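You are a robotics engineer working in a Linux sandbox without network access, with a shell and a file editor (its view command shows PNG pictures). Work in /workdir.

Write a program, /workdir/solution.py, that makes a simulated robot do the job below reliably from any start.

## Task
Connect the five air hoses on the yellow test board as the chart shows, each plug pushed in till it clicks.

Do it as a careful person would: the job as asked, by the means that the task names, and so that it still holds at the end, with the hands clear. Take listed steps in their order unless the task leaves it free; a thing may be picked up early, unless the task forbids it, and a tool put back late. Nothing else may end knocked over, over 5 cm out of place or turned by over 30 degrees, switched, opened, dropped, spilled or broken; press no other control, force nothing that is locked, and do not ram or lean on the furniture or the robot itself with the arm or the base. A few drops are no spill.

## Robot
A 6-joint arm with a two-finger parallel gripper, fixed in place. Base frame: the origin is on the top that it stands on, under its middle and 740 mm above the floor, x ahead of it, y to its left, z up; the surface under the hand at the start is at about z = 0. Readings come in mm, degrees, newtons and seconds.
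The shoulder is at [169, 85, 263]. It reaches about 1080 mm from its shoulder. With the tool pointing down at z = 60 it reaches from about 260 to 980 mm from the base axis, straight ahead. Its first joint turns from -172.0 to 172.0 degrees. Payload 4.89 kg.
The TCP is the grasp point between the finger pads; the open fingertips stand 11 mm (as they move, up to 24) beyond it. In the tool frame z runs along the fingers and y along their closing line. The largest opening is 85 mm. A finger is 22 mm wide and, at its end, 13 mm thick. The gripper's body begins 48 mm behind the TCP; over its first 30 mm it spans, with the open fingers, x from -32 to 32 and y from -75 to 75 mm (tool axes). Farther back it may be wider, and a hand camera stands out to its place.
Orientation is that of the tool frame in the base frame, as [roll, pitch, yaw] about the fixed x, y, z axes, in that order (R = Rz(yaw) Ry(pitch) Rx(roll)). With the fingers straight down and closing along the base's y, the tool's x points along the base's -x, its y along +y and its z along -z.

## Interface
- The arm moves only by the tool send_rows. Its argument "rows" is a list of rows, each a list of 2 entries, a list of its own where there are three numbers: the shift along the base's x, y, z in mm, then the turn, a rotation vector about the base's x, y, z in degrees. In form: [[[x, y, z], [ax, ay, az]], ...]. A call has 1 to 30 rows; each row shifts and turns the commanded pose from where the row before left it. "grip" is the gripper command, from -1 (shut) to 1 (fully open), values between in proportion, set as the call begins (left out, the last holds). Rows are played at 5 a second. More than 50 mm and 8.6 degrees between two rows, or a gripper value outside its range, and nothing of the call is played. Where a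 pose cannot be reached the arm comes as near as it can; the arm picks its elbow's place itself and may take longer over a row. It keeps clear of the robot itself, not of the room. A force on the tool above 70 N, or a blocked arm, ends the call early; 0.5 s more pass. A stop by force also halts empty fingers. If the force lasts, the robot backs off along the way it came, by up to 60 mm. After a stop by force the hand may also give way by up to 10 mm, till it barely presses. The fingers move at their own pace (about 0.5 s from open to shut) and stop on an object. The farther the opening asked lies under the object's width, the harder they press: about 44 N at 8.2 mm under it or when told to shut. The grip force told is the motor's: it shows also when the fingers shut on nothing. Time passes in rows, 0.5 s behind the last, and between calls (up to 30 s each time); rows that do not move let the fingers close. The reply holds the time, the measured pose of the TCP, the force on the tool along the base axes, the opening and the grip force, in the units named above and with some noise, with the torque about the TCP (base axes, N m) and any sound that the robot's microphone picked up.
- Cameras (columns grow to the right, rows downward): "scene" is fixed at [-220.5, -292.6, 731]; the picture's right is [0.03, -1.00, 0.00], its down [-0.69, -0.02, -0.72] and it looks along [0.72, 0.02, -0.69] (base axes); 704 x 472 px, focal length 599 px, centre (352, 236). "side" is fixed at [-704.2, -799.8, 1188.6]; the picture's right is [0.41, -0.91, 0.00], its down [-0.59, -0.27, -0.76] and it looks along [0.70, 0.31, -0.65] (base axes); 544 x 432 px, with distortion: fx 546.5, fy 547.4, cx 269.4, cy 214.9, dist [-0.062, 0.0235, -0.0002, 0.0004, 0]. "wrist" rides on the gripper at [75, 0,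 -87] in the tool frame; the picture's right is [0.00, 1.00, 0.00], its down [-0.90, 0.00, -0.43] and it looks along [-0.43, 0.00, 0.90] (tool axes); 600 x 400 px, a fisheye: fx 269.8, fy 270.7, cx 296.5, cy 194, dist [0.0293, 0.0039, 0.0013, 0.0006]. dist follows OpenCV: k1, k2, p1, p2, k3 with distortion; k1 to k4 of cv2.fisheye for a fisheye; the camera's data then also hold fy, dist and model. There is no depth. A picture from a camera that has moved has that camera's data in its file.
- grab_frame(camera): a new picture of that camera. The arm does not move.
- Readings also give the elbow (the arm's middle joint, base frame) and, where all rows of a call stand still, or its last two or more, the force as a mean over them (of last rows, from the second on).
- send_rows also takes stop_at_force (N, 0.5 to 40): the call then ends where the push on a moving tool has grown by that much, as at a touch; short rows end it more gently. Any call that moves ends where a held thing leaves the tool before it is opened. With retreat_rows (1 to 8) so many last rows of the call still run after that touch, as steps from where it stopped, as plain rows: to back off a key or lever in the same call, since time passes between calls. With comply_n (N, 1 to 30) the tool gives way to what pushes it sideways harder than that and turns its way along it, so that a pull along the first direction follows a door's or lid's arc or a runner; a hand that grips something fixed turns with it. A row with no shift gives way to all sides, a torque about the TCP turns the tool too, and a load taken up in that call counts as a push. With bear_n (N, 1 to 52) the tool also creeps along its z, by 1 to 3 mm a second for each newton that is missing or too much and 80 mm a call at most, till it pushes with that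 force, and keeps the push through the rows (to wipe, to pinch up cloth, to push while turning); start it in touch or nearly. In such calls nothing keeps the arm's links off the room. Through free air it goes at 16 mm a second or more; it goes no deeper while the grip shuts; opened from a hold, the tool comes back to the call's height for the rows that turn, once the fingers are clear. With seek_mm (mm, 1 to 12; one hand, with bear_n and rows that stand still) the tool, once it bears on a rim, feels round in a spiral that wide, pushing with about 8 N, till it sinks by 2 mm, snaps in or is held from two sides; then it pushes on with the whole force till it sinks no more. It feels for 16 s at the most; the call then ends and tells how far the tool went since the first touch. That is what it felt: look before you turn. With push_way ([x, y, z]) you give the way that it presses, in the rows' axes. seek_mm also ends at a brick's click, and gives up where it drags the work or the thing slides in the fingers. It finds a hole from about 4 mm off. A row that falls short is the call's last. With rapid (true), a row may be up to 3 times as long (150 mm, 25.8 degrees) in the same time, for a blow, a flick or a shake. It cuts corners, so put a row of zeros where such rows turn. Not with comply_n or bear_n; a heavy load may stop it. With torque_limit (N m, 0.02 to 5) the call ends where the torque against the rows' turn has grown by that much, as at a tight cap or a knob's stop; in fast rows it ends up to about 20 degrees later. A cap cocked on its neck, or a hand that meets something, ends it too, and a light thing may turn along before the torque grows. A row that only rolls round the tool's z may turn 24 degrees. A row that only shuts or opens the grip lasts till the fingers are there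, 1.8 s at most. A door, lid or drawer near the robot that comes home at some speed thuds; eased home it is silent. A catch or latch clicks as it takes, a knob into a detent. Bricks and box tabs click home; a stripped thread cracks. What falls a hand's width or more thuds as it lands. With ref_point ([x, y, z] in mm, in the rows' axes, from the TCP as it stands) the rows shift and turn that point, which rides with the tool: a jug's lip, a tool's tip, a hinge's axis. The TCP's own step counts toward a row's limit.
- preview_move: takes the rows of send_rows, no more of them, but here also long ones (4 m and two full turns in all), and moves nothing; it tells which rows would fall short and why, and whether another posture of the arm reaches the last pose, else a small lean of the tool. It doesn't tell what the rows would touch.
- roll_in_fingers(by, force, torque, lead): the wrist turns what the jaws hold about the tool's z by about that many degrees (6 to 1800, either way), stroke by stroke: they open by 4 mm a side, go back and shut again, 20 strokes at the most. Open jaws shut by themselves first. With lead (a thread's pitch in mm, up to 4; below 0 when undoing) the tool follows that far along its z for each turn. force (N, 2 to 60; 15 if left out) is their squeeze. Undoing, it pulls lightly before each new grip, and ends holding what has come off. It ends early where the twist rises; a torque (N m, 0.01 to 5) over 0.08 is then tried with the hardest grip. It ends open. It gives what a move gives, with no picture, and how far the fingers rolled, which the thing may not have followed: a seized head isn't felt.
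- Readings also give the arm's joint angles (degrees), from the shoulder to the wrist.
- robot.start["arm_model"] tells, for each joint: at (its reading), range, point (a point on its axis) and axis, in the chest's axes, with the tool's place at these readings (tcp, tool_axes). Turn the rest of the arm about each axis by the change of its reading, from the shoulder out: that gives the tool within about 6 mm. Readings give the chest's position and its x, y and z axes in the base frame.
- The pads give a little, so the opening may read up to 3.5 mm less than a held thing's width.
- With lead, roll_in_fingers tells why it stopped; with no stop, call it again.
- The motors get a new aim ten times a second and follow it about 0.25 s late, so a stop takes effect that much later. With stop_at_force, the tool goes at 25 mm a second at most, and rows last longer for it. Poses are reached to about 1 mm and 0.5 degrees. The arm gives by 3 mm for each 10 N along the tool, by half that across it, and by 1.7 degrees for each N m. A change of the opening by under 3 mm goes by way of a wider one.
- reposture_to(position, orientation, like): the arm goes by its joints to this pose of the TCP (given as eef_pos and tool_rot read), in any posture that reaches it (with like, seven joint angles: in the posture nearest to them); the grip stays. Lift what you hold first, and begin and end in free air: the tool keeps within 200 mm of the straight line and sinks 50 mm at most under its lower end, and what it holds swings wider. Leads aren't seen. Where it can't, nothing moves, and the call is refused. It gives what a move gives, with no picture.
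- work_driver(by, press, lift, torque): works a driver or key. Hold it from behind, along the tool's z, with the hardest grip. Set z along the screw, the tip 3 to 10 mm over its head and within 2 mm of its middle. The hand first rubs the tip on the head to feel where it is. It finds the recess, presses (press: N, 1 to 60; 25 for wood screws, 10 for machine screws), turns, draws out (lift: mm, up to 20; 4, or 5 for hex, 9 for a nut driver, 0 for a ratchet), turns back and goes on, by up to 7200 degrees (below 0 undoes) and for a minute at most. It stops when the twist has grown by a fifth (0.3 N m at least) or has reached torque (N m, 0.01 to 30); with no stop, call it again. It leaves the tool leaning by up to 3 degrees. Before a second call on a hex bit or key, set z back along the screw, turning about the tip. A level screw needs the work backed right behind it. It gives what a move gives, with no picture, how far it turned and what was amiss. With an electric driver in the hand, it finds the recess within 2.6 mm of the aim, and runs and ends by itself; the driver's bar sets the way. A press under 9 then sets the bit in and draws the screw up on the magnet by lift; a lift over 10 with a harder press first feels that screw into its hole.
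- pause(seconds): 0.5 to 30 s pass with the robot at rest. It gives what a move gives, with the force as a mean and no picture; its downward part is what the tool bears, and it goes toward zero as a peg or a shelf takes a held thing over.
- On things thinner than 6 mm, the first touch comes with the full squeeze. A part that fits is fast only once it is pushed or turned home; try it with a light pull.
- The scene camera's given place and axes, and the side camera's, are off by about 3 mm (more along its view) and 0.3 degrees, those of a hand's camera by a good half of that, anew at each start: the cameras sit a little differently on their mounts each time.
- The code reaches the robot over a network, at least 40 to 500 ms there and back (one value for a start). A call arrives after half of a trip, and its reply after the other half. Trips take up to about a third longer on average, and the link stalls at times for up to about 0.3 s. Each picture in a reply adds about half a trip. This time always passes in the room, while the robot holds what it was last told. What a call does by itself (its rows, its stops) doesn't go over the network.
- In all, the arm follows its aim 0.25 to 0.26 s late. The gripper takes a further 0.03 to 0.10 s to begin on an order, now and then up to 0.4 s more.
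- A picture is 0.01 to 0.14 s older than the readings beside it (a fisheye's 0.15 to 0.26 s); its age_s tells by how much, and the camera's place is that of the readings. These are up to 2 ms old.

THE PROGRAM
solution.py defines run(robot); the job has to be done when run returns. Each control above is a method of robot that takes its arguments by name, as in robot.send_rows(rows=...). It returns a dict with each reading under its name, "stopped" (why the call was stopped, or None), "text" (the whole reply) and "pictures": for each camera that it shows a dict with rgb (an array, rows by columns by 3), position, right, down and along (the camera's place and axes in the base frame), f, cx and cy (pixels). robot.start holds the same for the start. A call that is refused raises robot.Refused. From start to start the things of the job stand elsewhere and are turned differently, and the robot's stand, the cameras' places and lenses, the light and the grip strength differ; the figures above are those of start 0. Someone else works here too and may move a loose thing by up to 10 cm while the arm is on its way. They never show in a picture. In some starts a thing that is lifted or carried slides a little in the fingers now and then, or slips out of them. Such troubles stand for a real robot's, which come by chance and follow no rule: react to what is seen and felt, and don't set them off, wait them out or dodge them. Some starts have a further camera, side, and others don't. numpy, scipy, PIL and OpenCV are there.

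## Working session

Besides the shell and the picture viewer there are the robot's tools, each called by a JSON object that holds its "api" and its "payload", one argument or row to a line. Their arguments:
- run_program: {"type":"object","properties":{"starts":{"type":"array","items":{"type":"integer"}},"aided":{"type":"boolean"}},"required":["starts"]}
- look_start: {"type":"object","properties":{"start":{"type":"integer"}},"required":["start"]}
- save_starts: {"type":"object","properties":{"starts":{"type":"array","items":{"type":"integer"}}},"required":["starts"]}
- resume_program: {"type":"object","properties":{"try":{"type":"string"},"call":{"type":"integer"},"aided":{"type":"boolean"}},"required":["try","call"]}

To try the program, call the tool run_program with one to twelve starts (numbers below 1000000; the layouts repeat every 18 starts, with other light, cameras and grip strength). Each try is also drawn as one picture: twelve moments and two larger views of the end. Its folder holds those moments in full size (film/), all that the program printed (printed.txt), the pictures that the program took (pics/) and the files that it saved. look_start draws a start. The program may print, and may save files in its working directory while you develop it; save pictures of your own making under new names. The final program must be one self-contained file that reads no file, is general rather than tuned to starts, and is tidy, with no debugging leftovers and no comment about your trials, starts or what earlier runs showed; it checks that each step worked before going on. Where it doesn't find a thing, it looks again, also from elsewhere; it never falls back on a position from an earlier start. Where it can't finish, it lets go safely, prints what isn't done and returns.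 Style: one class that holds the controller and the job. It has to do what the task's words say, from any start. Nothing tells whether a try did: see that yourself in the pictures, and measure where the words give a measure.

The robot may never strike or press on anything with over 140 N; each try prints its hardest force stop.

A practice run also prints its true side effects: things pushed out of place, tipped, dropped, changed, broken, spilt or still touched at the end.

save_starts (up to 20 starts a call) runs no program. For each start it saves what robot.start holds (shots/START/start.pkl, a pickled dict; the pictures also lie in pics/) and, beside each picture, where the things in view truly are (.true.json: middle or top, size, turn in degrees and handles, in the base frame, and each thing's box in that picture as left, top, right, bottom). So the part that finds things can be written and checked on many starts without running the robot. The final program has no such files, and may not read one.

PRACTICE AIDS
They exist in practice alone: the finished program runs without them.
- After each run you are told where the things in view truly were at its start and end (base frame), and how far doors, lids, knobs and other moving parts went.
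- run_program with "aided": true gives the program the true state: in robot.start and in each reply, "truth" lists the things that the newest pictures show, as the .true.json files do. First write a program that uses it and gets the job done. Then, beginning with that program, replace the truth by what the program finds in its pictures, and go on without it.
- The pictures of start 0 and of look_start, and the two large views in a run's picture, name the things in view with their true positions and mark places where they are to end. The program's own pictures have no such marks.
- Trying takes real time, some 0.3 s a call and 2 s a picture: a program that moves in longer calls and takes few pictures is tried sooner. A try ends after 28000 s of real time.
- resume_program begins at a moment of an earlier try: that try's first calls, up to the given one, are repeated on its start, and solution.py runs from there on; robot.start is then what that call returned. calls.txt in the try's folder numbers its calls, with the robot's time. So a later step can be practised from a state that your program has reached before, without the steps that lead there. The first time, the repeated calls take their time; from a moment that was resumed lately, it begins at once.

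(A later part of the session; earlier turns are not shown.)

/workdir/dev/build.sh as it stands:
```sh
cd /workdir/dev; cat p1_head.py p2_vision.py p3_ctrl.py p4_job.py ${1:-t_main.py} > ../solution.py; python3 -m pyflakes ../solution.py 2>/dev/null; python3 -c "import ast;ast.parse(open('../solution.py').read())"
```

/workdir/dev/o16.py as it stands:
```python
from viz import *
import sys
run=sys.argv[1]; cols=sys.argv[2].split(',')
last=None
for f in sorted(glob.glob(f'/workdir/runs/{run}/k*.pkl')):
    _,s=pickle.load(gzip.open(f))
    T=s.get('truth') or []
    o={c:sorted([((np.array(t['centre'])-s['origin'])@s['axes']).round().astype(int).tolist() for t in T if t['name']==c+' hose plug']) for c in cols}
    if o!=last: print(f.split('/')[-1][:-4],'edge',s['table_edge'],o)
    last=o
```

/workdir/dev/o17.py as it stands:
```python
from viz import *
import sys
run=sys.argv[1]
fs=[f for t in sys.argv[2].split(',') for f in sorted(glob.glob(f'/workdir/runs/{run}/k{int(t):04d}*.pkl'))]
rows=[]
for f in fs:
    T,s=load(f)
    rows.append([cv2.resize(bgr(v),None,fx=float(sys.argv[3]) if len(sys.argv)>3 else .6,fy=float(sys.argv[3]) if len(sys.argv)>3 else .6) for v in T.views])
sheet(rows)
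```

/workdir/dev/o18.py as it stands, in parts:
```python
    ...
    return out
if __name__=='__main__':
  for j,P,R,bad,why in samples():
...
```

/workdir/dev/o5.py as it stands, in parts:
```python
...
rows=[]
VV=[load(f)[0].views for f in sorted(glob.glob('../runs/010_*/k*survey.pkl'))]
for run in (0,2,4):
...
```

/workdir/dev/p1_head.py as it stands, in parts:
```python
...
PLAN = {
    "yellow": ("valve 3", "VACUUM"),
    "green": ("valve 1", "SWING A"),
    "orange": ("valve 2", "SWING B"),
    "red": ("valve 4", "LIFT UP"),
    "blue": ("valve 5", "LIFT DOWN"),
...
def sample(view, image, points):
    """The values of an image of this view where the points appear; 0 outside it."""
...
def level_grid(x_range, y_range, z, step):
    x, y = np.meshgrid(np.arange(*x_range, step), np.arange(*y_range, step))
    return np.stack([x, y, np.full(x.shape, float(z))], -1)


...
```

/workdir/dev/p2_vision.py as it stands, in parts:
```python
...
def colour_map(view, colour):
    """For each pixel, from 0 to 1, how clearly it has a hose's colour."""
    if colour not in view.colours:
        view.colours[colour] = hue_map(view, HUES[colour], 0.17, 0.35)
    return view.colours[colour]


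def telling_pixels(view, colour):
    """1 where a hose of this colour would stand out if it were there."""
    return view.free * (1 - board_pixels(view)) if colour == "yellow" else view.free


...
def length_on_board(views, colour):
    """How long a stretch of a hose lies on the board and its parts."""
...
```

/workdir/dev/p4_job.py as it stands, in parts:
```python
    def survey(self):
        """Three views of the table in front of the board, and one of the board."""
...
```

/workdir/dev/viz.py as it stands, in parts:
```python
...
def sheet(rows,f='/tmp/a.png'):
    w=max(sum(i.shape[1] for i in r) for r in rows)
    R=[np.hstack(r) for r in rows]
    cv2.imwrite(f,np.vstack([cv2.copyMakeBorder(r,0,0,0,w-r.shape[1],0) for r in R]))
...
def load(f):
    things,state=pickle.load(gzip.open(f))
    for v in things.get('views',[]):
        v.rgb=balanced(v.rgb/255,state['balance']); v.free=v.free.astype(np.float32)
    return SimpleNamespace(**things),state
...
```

View /tmp/a.png

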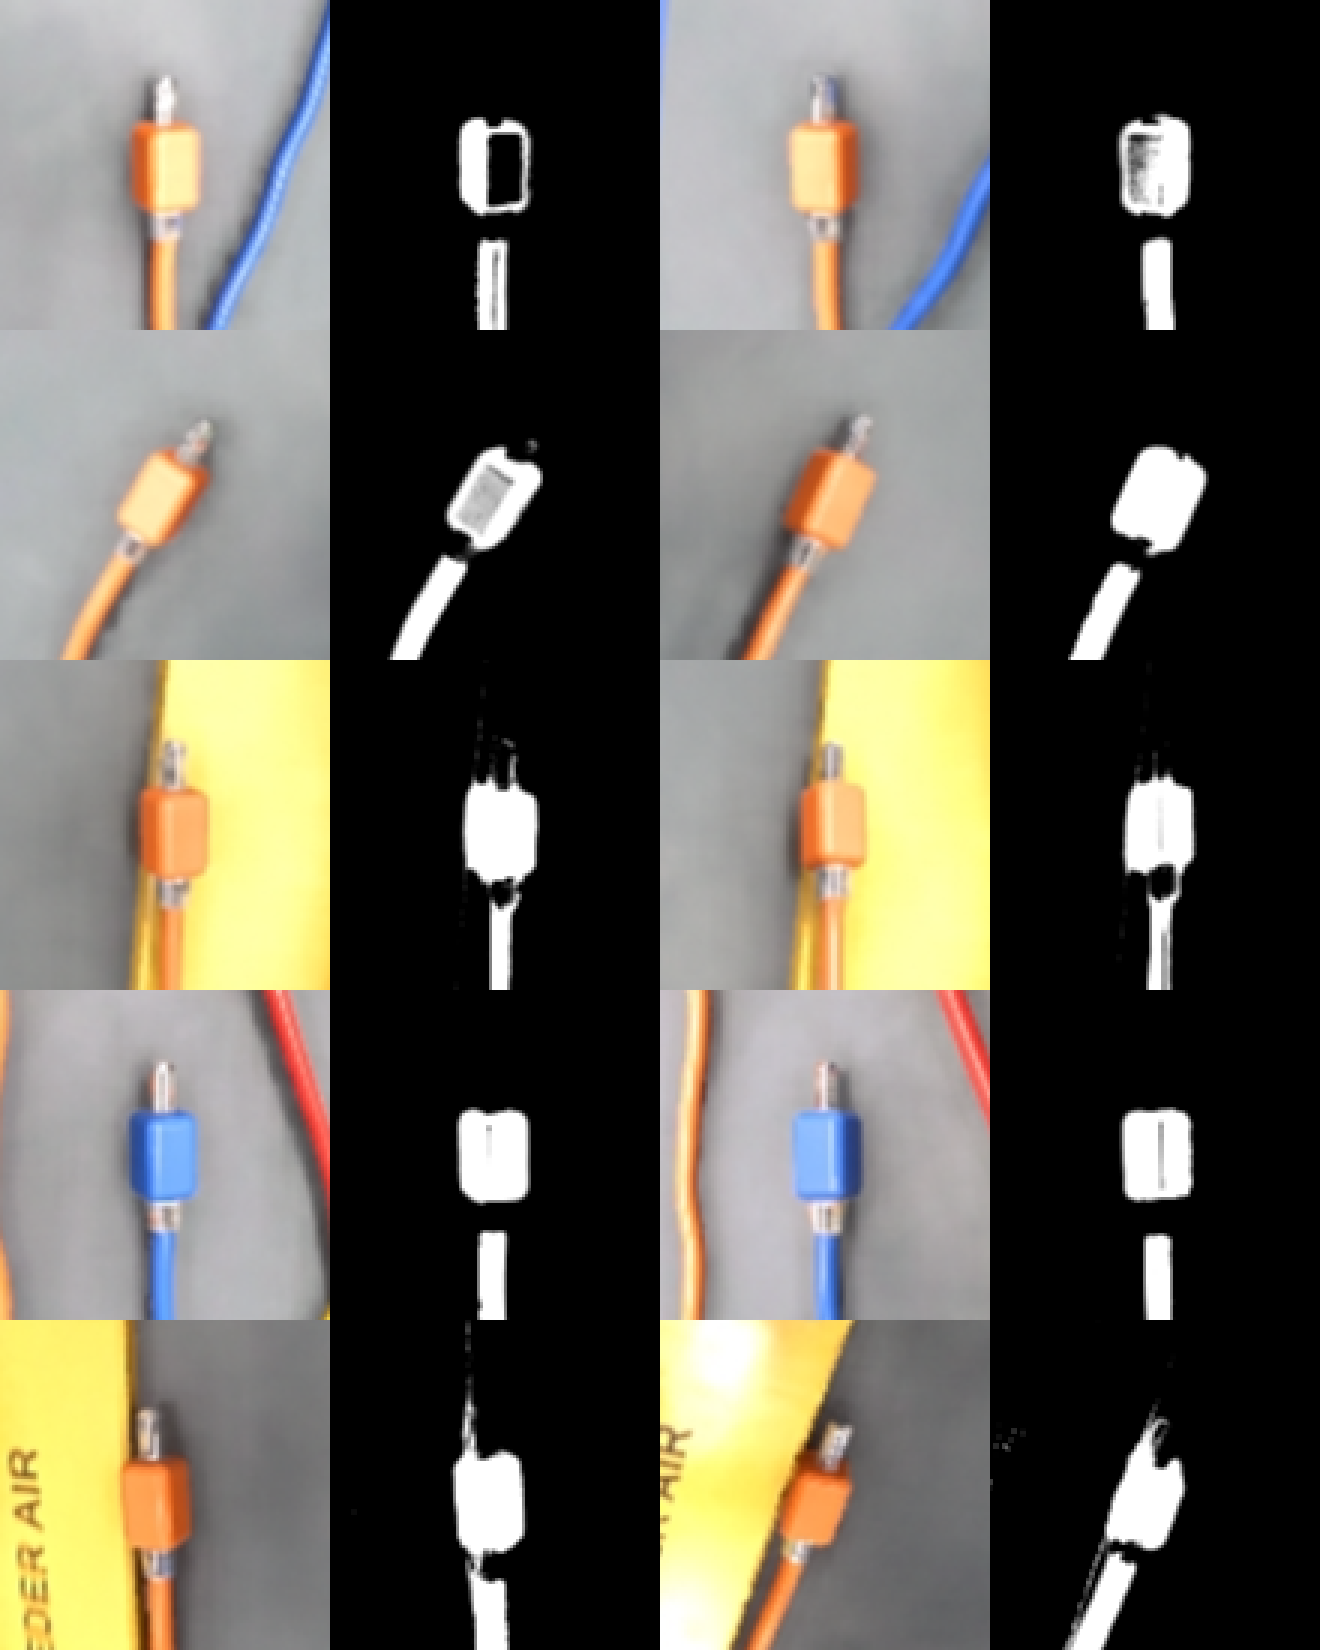

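```bash
cd /workdir; cut -c1-230 runs/021_start15/log.txt | grep -v "^\[[0-9]*\] *\(lean\|feel\|hold\|push\|press\|seek\|plug\|grasp\|touch\) " | head -60; cd dev; python3 o16.py 021_start15 green,red | head -20; ls ../runs/021_start15/*survey* | tr '\n' ' '
```

```text
[26] calibration 30 0.08 [28.63, 480.65, -0.19] 90.0 [1.48, 0.3, 0.57, 0.1, 0.02, -0.09]
[42] grasps orange[-108, -173, 7]=2 orange[271, -184, 7]=2 blue[-243, -233, 7]=2 green[-317, -118, 7]=7 yellow[-300, -151, 7]=10g green[62, -106, 7]=10 blue[136, -215, 7]=17o red[50, -162, 7]=39o yellow[68, -57, 7]=inf
[42] CHOSE orange aside ['red']
[67] lane 10.47 [401.28, -112.46, 4.0] 190
[67] steer 9.91 [165, 165, 165, 165, 165, 165, 165, 165, 165, 165, 165, 180, 190, 190, 190, 190, 190, 190] 18.3
[104] grasps orange[-22, -187, 7]=2 orange[356, -148, 7]=2 blue[136, -215, 7]=2 blue[-243, -233, 7]=2 green[-317, -118, 7]=7 green[62, -106, 7]=10 yellow[-300, -151, 7]=11g red[50, -162, 7]=35o yellow[68, -57, 7]=inf
[104] CHOSE orange aside ['red']
[130] lane 10.48 [401.28, -112.46, 4.0] 190
[130] steer 6.18 [180, 180, 180, 180, 180, 180, 180, 180, 180, 180, 180, 180, 190, 190, 190, 190, 190, 190] 15.6
[164] grasps orange[-20, -191, 7]=2 orange[347, -101, 7]=2 blue[136, -215, 7]=2 blue[-242, -233, 7]=2 green[-316, -118, 7]=7 yellow[-300, -151, 7]=9g green[62, -106, 7]=10 red[50, -162, 7]=38o yellow[68, -57, 7]=inf
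[164] CHOSE red  ['red']
[190] landing 12.44 valve 4 305.0 16.0
[190] steer 66.55 [315, 315, 315, 300, 300, 300, 285, 270, 225, 195, 165, 165, 140, 140, 140, 140, 140, 155, 155, 165] 18.9
[250] landed [23.0, -17.79, 18.0] 321.13 294.07
[270] steer 7.51 [318, 315, 312, 309, 306, 303, 300, 307, 310] 6.6
[317] grasps yellow[-301, -151, 7]=2 orange[348, -100, 7]=2 blue[136, -215, 7]=2 blue[-243, -233, 7]=2 orange[-19, -197, 7]=13b yellow[68, -57, 7]=inf green[-351, -119, 7]=inf
[317] CHOSE yellow aside ['green', 'orange']
[340] lane 2.21 [151.28, -88.46, 4.0] 190
[340] steer 13.81 [195, 195, 210, 210, 210, 210, 210, 210, 210, 210, 210, 195, 190, 190, 190, 190, 190, 190] 16.2
[375] grasps yellow[-273, -161, 7]=2 orange[346, -101, 7]=2 blue[136, -215, 7]=2 blue[-243, -233, 7]=2 yellow[101, -97, 7]=14 orange[-19, -197, 7]=17b green[-351, -119, 7]=inf
[375] CHOSE yellow aside ['green', 'orange']
[398] lane 2.21 [201.28, -88.46, 4.0] 190
[398] steer 10.64 [195, 195, 195, 195, 195, 195, 195, 195, 195, 195, 195, 195, 190, 190, 190, 190, 190, 190] 15.6
[432] grasps yellow[-223, -162, 7]=2 orange[344, -103, 7]=2 blue[136, -215, 7]=2 blue[-243, -233, 7]=2 orange[-19, -198, 7]=16b yellow[155, -146, 7]=37o green[-351, -119, 7]=inf
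[432] CHOSE blue aside ['green', 'orange']
[462] lane 2.38 [205.0, -95.0, 4.0] 180
[462] steer 37.43 [0, 0, 0, 0, 0, 30, 60, 75, 105, 120, 135, 165, 180, 180, 180, 180, 180, 180] 20.7
[503] grasps yellow[-228, -153, 7]=2 orange[-20, -198, 7]=2 orange[344, -103, 7]=2 blue[-225, -95, 7]=2 blue[152, -126, 7]=60y yellow[151, -146, 7]=62ob green[-351, -119, 7]=inf
[503] CHOSE blue aside ['green', 'orange']
[531] lane 2.38 [205.0, -95.0, 4.0] 180
[531] steer 8.23 [180, 180, 180, 180, 180, 180, 180, 180, 180, 180, 180, 180, 180, 180, 180, 180, 180, 180] 15.6
[566] grasps yellow[-236, -153, 7]=2 orange[-21, -198, 7]=2 orange[344, -104, 7]=2 blue[-226, -95, 7]=2 yellow[143, -134, 7]=41b blue[148, -152, 7]=62yo green[-351, -119, 7]=inf
[566] CHOSE yellow  ['green', 'orange']
[594] landing 9.96 valve 3 305.0 14.0
[594] steer 29.13 [180, 180, 180, 180, 180, 180, 180, 165, 150, 135, 135, 135, 125, 125, 125, 140, 140, 140, 155, 160] 15.04
[656] landed [-8.94, -36.38, 18.0] 312.26 284.09
[677] steer 16.57 [295, 287, 280, 283, 285, 288, 280, 273, 265] 11.1
[735] grasps orange[-21, -199, 7]=2 orange[345, -104, 7]=2 blue[-202, -96, 7]=2 blue[175, -134, 7]=20o green[-351, -119, 7]=inf
[735] CHOSE blue  ['green', 'orange']
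[758] landing 84.67 valve 5 325.0 42.88
[758] steer 34.91 [165, 165, 165, 165, 165, 165, 165, 165, 165, 165, 165, 165, 160, 160, 175, 190, 220, 235, 250, 260] 26.75
[812] landed [-31.6, -152.69, 18.0] 333.25 258.57
[833] steer 7.2 [318, 313, 308, 302, 297, 292, 287, 292, 295] 4.2
[871] MISHAP0 rock LIFT DOWN 14 10.74 ['snap'] None
[890] grasps orange[-21, -199, 7]=2 orange[342, -95, 7]=2 green[-352, -119, 7]=inf
[890] MISHAP RuntimeError('no plug can be taken')
[907] grasps orange[-21, -199, 7]=2 orange[342, -95, 7]=2 green[-57, 106, 21]=infyor green[-352, -119, 7]=inf
[907] MISHAP RuntimeError('no plug can be taken')
[924] grasps orange[-21, -198, 7]=2 orange[341, -95, 7]=2 green[-351, -119, 7]=inf
[924] MISHAP RuntimeError('no plug can be taken')
[940] grasps orange[-21, -199, 7]=2 orange[341, -95, 7]=2 green[-351, -119, 7]=inf
[940] MISHAP RuntimeError('no plug can be taken')
[958] grasps orange[-21, -199, 7]=2 orange[341, -95, 7]=2 green[-57, 106, 20]=infy green[-351, -119, 7]=inf
[958] MISHAP RuntimeError('no plug can be taken')
[974] grasps orange[-21, -198, 7]=2 orange[341, -95, 7]=2 green[-351, -119, 7]=inf
[974] MISHAP RuntimeError('no plug can be taken')
[991] grasps orange[-21, -199, 7]=2 orange[342, -95, 7]=2 green[-351, -119, 7]=inf
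[991] MISHAP RuntimeError('no plug can be taken')
[1008] grasps orange[-21, -199, 7]=2 orange[342, -95, 7]=2 green[-57, 106, 21]=infyor green[-352, -119, 7]=inf
[1008] MISHAP RuntimeError('no plug can be taken')
k0042_survey edge -276.0 {'green': [[-319, -118, 7], [62, -106, 8]], 'red': [[-185, 117, 35], [50, -162, 7]]}
k0164_survey edge -276.0 {'green': [[-319, -118, 7], [62, -106, 8]], 'red': [[-186, 117, 35], [50, -162, 7]]}
k0218_hold edge -276.0 {'green': [[-353, -120, 7], [-58, 107, 15]], 'red': [[40, 0, 93], [248, -176, 15]]}
k0250_landed edge -276.0 {'green': [[-353, -120, 7], [-58, 107, 15]], 'red': [[39, 0, 61], [268, -184, 13]]}
k0278_hold edge -276.0 {'green': [[-353, -120, 7], [-58, 107, 15]], 'red': [[39, 0, 61], [171, 59, 98]]}
k0317_survey edge -276.0 {'green': [[-353, -120, 7], [-58, 107, 15]], 'red': [[39, 0, 61], [169, 59, 67]]}
../runs/021_start15/k0042_survey.pkl ../runs/021_start15/k0104_survey.pkl ../runs/021_start15/k0164_survey.pkl ../runs/021_start15/k0317_survey.pkl ../runs/021_start15/k0375_survey.pkl ../runs/021_start15/k0432_survey.pkl ../runs/021_start15/k0503_survey.pkl ../runs/021_start15/k0566_survey.pkl ../runs/021_start15/k0735_survey.pkl ../runs/021_start15/k0890_survey.pkl ../runs/021_start15/k0907_survey.pkl ../runs/021_start15/k0924_survey.pkl ../runs/021_start15/k0940_survey.pkl ../runs/021_start15/k0958_survey.pkl ../runs/021_start15/k0974_survey.pkl ../runs/021_start15/k0991_survey.pkl ../runs/021_start15/k1008_survey.pkl ../runs/021_start15/k1025_survey.pkl ../runs/021_start15/k1042_survey.pkl ../runs/021_start15/k1059_survey.pkl ../runs/021_start15/k1076_survey.pkl ../runs/021_start15/k1093_survey.pkl 
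```

```bash
cd /workdir/dev; python3 o17.py 021_start15 42,317,890 0.7
```

```text
(no output)
```

View /tmp/a.png

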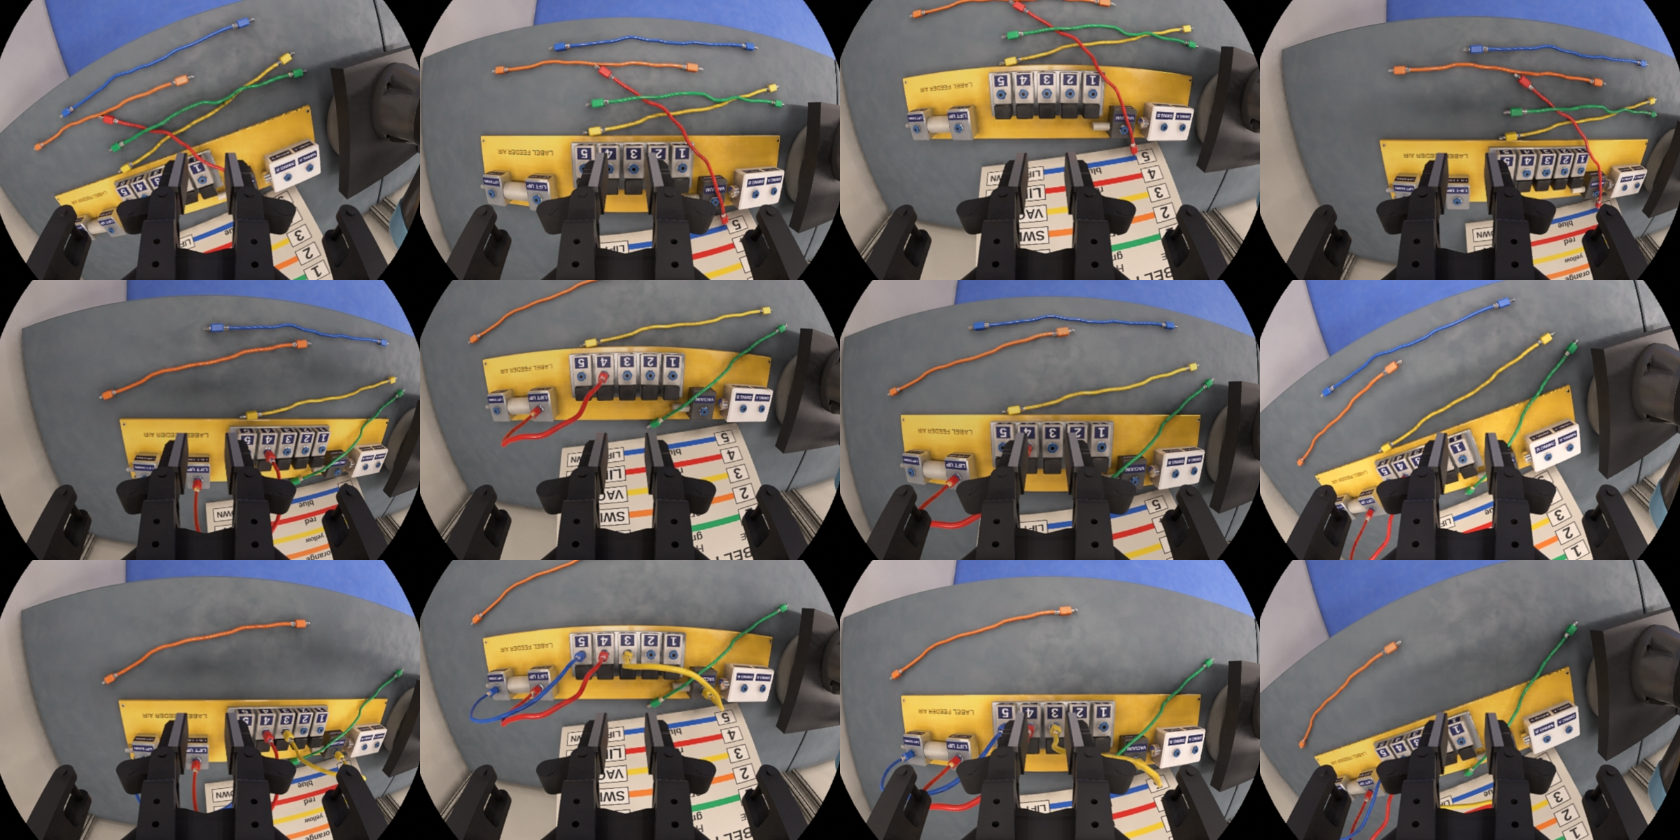

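```bash
cd /workdir/dev; cat > o22.py <<'E'
from viz import *
def firsts():
    F={}
    for d in sorted(glob.glob('/workdir/runs/0[12]*_start*')):
        fs=sorted(glob.glob(d+'/k*survey.pkl'))
        if fs and int(fs[0].split('/k')[1][:4])<60:
            T,s=load(fs[0])
            if len(T.views)>=3: F[int(d.split('start')[1])%18]=fs[0]
    return F
def top(views,step=1.0,z=6):
    g=level_grid((-420,420),(-310,130),z,step)[::-1]
    best=np.zeros(g.shape[:2]); im=np.zeros(g.shape,np.float32)
    for v in views:
        w=sample(v,v.free,g)*(v.position[2]/np.linalg.norm(v.position-g,axis=-1))**1*1e3/np.linalg.norm(v.position-g,axis=-1)
        c=sample(v,v.rgb,g); m=w>best; im[m]=c[m]; best[m]=w[m]
    return np.clip(im[...,::-1]*255,0,255).astype(np.uint8).copy()
if __name__=='__main__':
    F=firsts(); ims=[]
    for n in map(int,sys.argv[1:]):
        T,s=load(F[n]); im=top(T.views); cv2.putText(im,str(n),(5,25),0,.9,(255,255,255),2); ims.append(im)
    sheet([ims[i:i+2] for i in range(0,len(ims),2)])
    print(sorted(F))
E
python3 o22.py 0 1 2 3 4 5; cp /tmp/a.png /tmp/a1.png; python3 o22.py 6 7 8 9 10 11; cp /tmp/a.png /tmp/a2.png;  python3 o22.py 12 13 14 15 16 17; cp /tmp/a.png /tmp/a3.png
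```

```text
[0, 1, 2, 3, 4, 5, 6, 7, 8, 9, 10, 11, 12, 13, 14, 15, 16, 17]
[0, 1, 2, 3, 4, 5, 6, 7, 8, 9, 10, 11, 12, 13, 14, 15, 16, 17]
[0, 1, 2, 3, 4, 5, 6, 7, 8, 9, 10, 11, 12, 13, 14, 15, 16, 17]
```

View /tmp/a1.png

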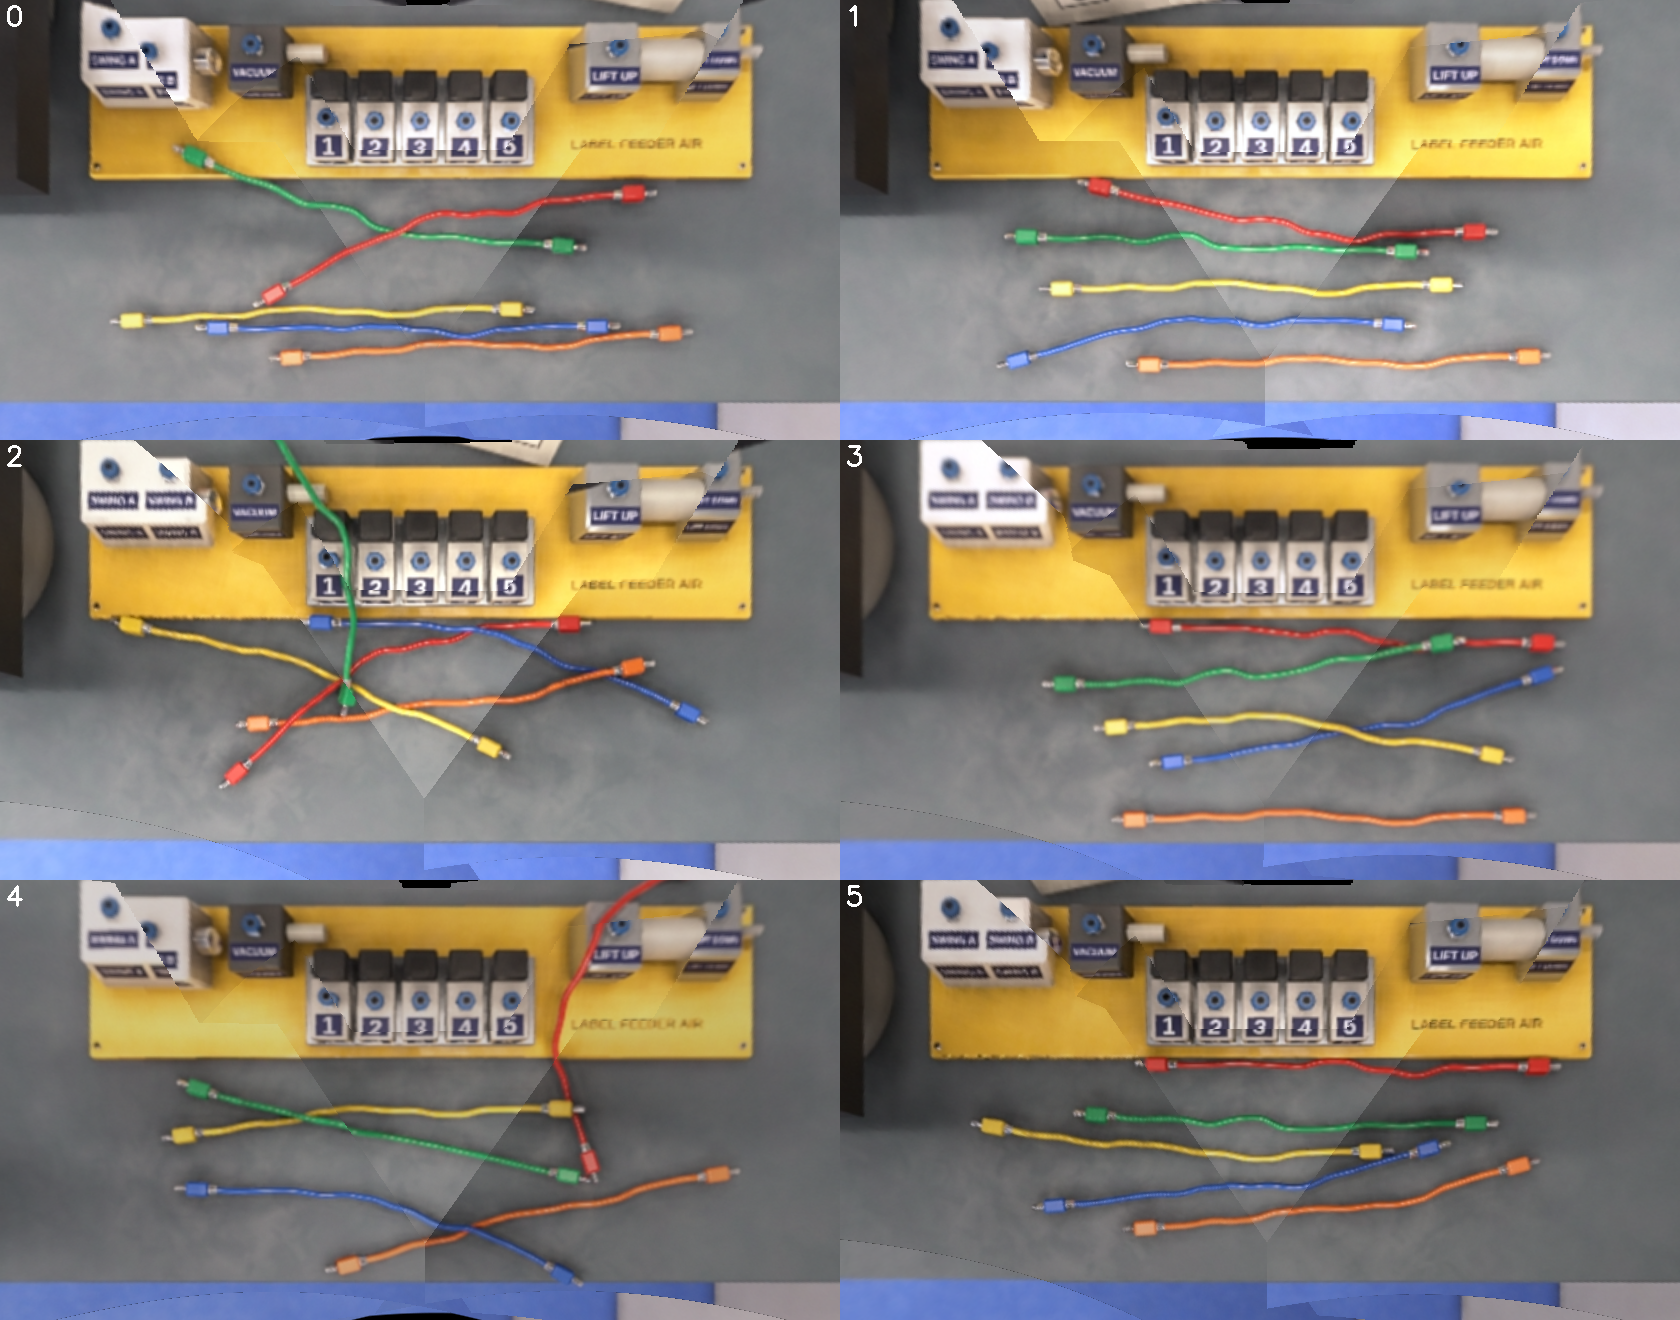

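View /tmp/a2.png

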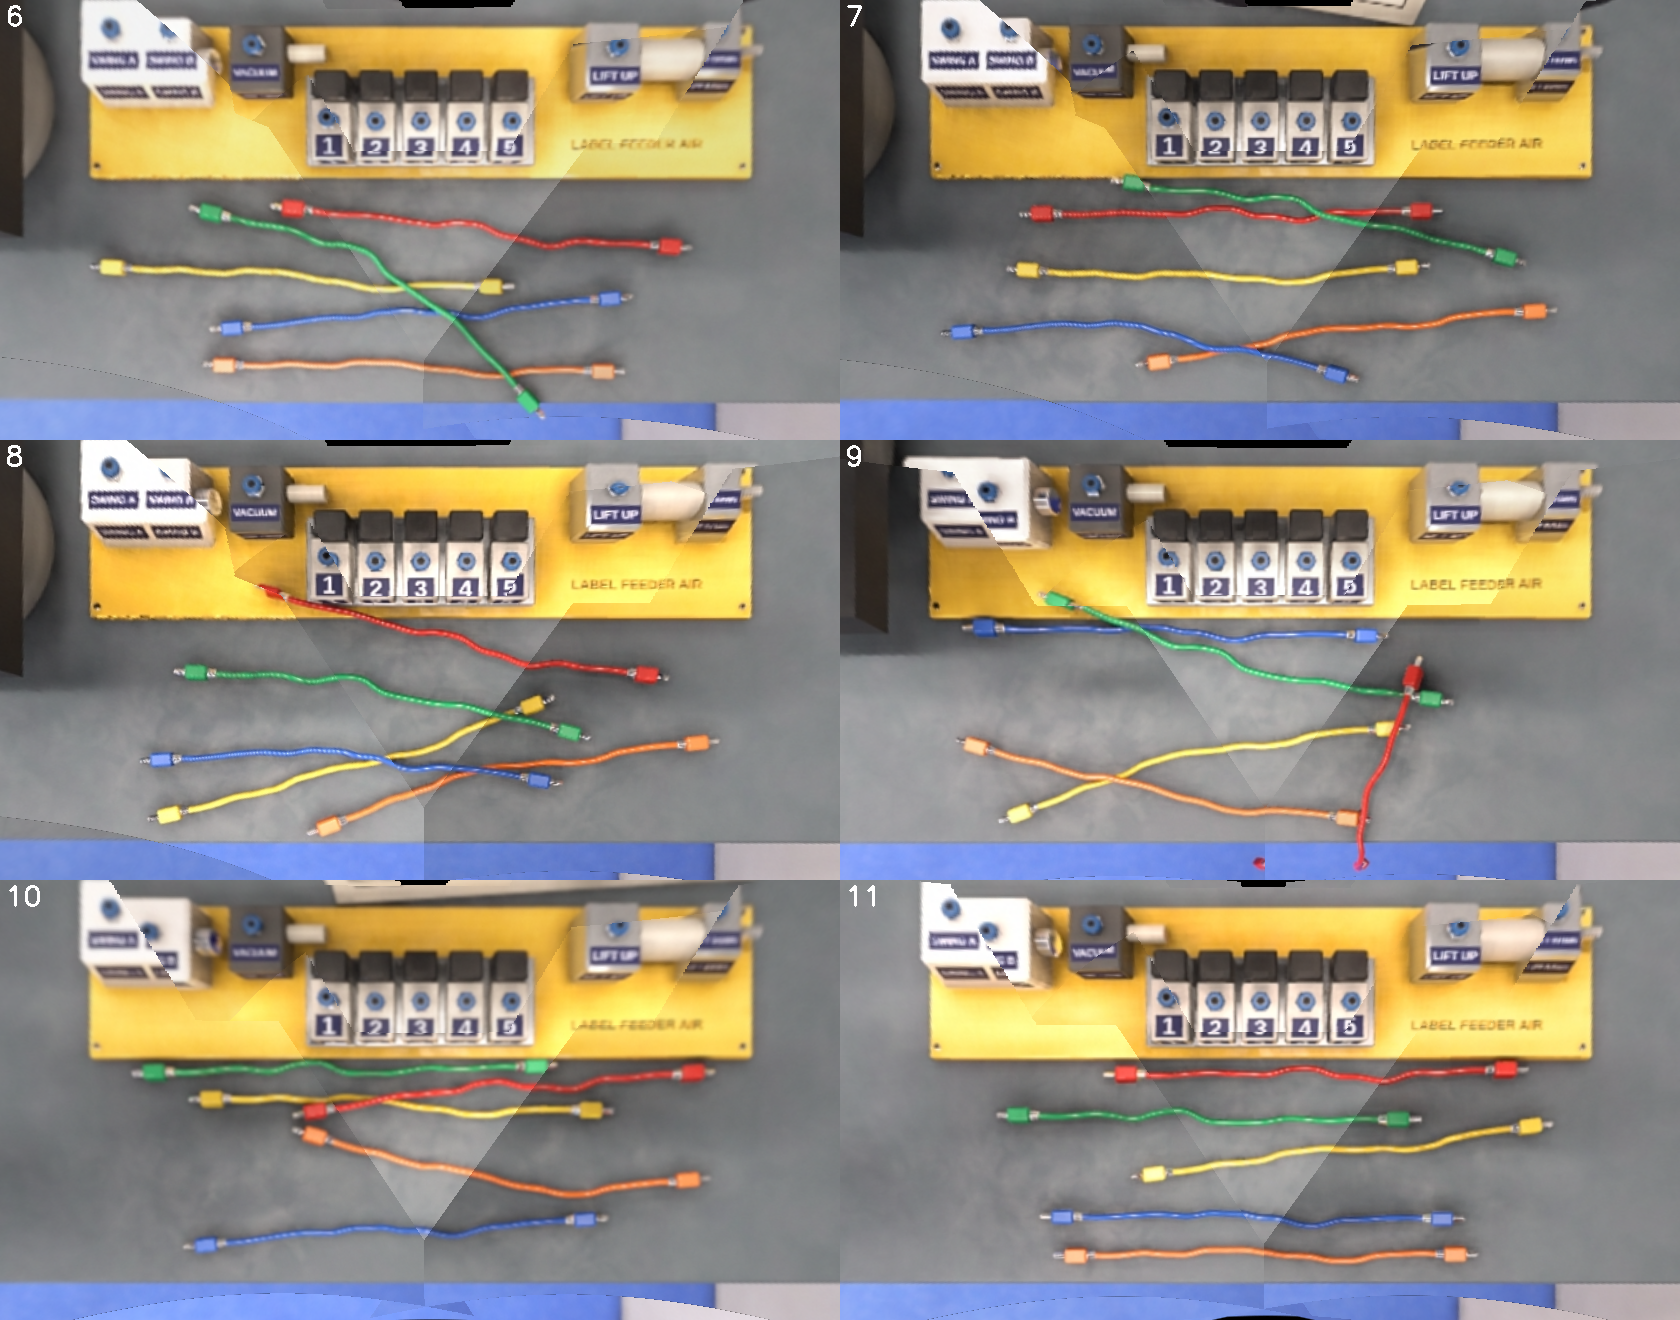

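View /tmp/a3.png

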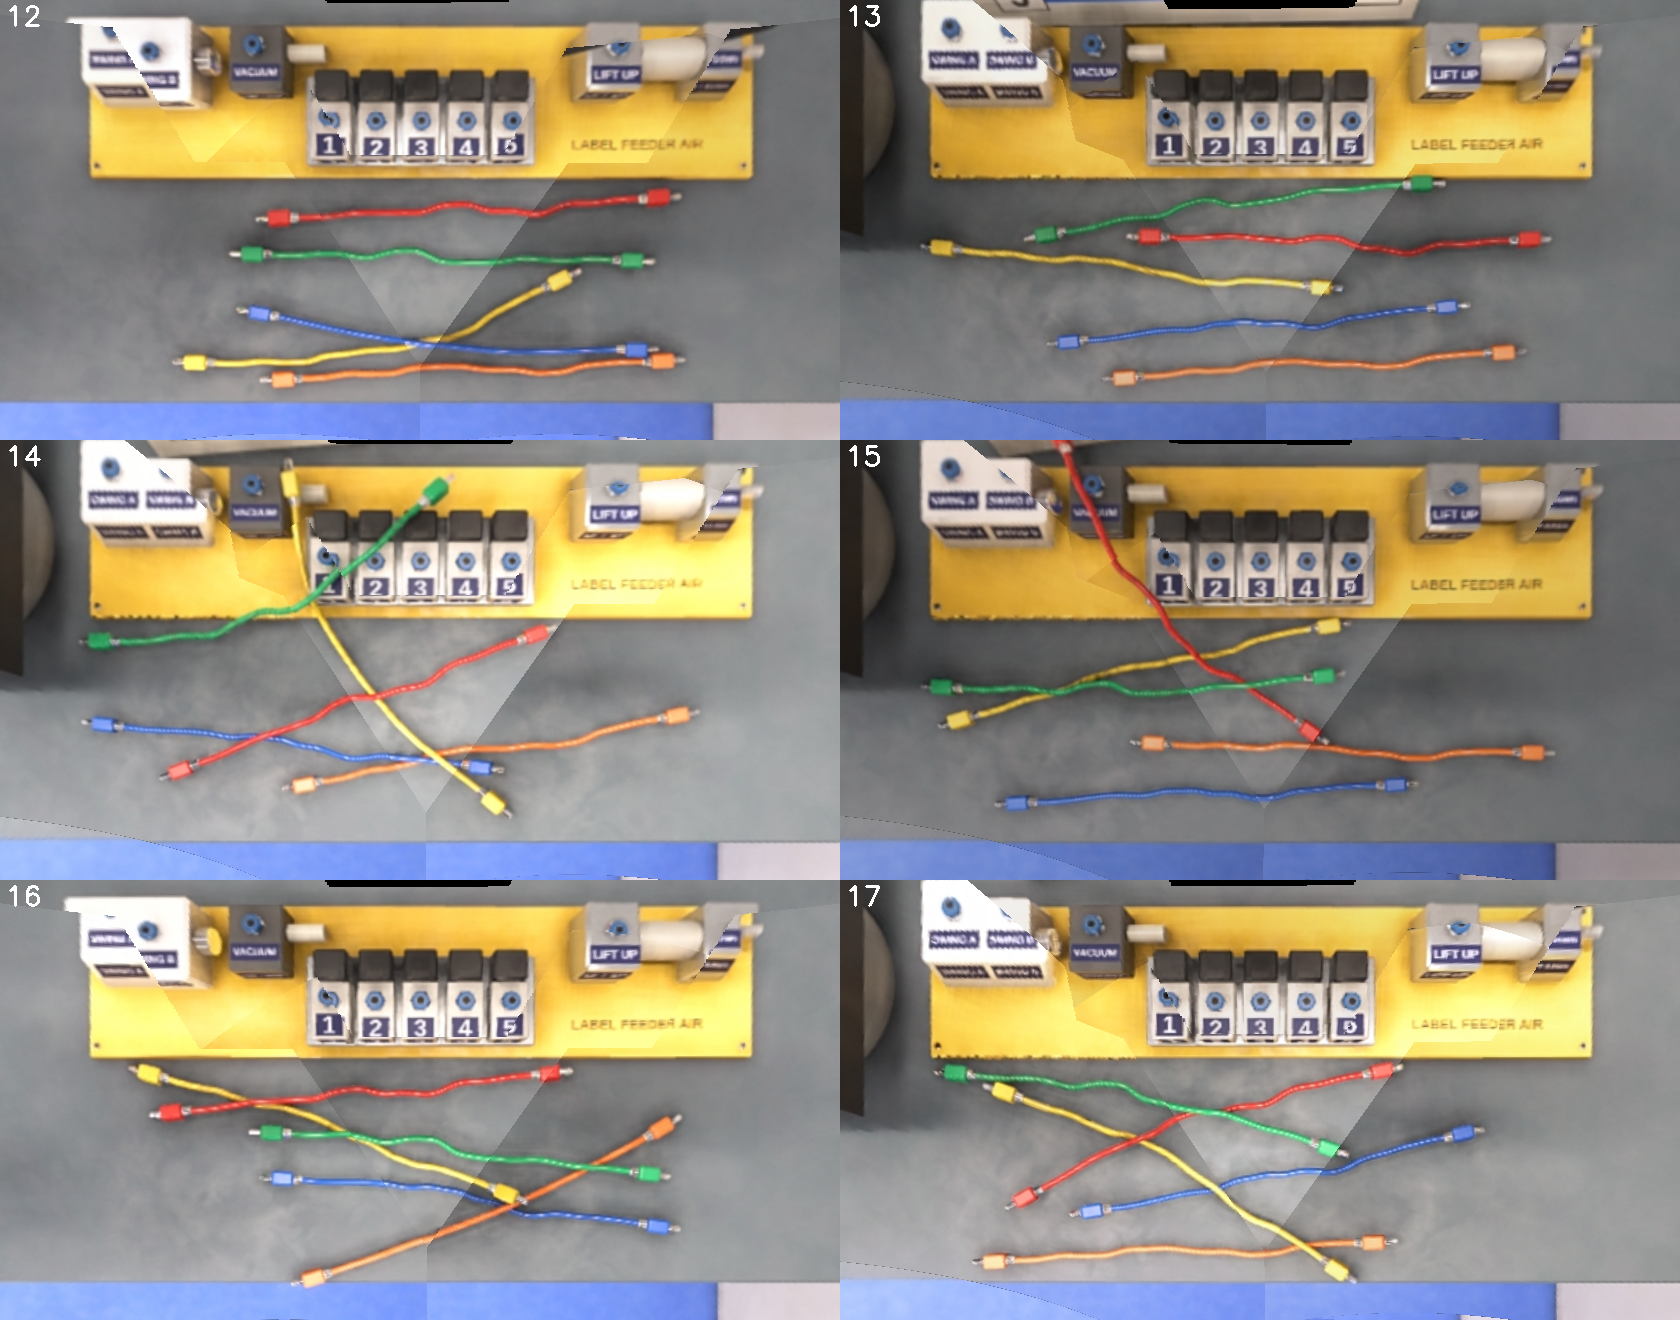

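```bash
cd /workdir/dev; cat >> p2_vision.py <<'E'


def covered_gaps(view, grid):
    """The places where one hose is hidden by another in a view, with the lower and the upper colour."""
    maps = {colour: sample(view, colour_map(view, colour) * telling_pixels(view, colour), grid) for colour in PLAN}
    for lower, image in maps.items():
        mask = cv2.morphologyEx((image > 0.5).astype(np.uint8), cv2.MORPH_OPEN, np.ones((2, 2)))
        pieces = [outline[:, 0] for outline in cv2.findContours(mask, cv2.RETR_EXTERNAL, cv2.CHAIN_APPROX_NONE)[0]
                  if cv2.contourArea(outline) > max(60, 1.2 * len(outline))]
        for first, second in combinations(pieces, 2):
            gaps = cdist(first, second)
            if 4 < gaps.min() < 40:
                i, j = np.nonzero(gaps < gaps.min() + 2)
                columns, rows = np.linspace(first[i].mean(0), second[j].mean(0), 12).round().astype(int).T
                shares = {upper: maps[upper][rows, columns].mean() for upper in PLAN if upper != lower}
                if sum(shares.values()) > 0.4:
                    yield from ((lower, upper, grid[rows[6], columns[6]]) for upper in shares if shares[upper] > 0.25)


def find_crossings(views):
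    """Where one hose lies on another, as far as the views agree."""
    grid = level_grid((-460, 520), (-320, 20), 6, 1.0)
    gaps = [gap for view in views for gap in covered_gaps(view, grid)]
    crossings = []
    for lower, upper, place in gaps:
        near = [(a, b) for a, b, other in gaps if np.linalg.norm(other - place) < 30]
        known = any((c.lower, c.upper) == (lower, upper) and np.linalg.norm(c.place - place) < 30 for c in crossings)
        if not known and near.count((lower, upper)) > 1 + near.count((upper, lower)):
            crossings.append(SimpleNamespace(lower=lower, upper=upper, place=place, votes=(near.count((lower, upper)), near.count((upper, lower)))))
    return crossings
E
sh build.sh; cat > o23.py <<'E'
from o22 import *
import time
F=firsts()
for n in sorted(F):
    T,s=load(F[n]); t=time.time()
    C=find_crossings(T.views)
    print(n,f'{time.time()-t:.1f}s',*[f"{c.upper[0]}>{c.lower[0]}{c.place[:2].astype(int).tolist()}{c.votes}" for c in C], '| board',{c[0]:int(length_on_board(T.views,c)) for c in PLAN})
E
python3 o23.py
```

```text
0 1.1s r>g[-24, -102](4, 0) | board {'y': 44, 'g': 10, 'o': 7, 'r': 0, 'b': 10}
1 0.9s | board {'y': 54, 'g': 0, 'o': 20, 'r': 0, 'b': 11}
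2 0.9s y>o[-22, -138](4, 0) g>r[-65, -99](3, 0) o>b[182, -104](4, 0) r>o[-131, -151](2, 0) | board {'y': 44, 'g': 144, 'o': 14, 'r': 0, 'b': 24}
3 0.9s y>b[90, -161](4, 0) | board {'y': 52, 'g': 0, 'o': 12, 'r': 0, 'b': 25}
4 1.0s g>y[-117, -107](4, 0) y>r[155, -99](3, 0) | board {'y': 44, 'g': 0, 'o': 42, 'r': 91, 'b': 10}
5 1.0s | board {'y': 44, 'g': 0, 'o': 8, 'r': 0, 'b': 25}
6 1.0s g>y[-11, -157](4, 0) g>o[89, -244](3, 0) g>b[29, -184](3, 0) | board {'y': 42, 'g': 0, 'o': 25, 'r': 0, 'b': 24}
7 1.0s b>o[-30, -220](2, 0) g>r[67, -84](4, 0) | board {'y': 44, 'g': 0, 'o': 40, 'r': 0, 'b': 24}
8 1.0s b>y[-37, -190](3, 0) b>o[58, -200](2, 0) | board {'y': 46, 'g': 0, 'o': 40, 'r': 22, 'b': 28}
9 1.0s o>y[-147, -209](3, 0) g>b[-122, -57](4, 0) | board {'y': 50, 'g': 0, 'o': 23, 'r': 0, 'b': 12}
10 0.9s o>y[-44, -90](4, 0) r>y[-44, -90](4, 0) | board {'y': 48, 'g': 0, 'o': 23, 'r': 0, 'b': 12}
11 0.9s | board {'y': 20, 'g': 0, 'o': 114, 'r': 0, 'b': 12}
12 0.9s b>y[2, -213](2, 0) | board {'y': 54, 'g': 0, 'o': 64, 'r': 0, 'b': 10}
13 1.1s | board {'y': 44, 'g': 0, 'o': 18, 'r': 0, 'b': 24}
14 0.9s o>y[-44, -125](4, 0) r>y[-44, -125](4, 0) y>o[11, -188](2, 0) | board {'y': 78, 'g': 55, 'o': 38, 'r': 0, 'b': 24}
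15 0.9s o>y[-51, -86](4, 0) r>y[-51, -86](4, 0) g>y[-201, -121](4, 0) g>r[-12, -113](4, 0) | board {'y': 48, 'g': 0, 'o': 46, 'r': 103, 'b': 24}
16 0.8s o>y[-169, -93](4, 0) r>y[-169, -93](4, 0) g>y[-72, -124](4, 0) g>o[171, -158](4, 0) y>o[107, -192](2, 0) o>b[87, -199](3, 0) | board {'y': 50, 'g': 0, 'o': 108, 'r': 0, 'b': 14}
17 0.9s o>y[-122, -129](4, 0) r>y[-122, -129](4, 0) y>o[46, -235](3, 1) g>r[-46, -102](4, 0) y>b[-47, -178](2, 0) | board {'y': 18, 'g': 0, 'o': 14, 'r': 0, 'b': 24}
```

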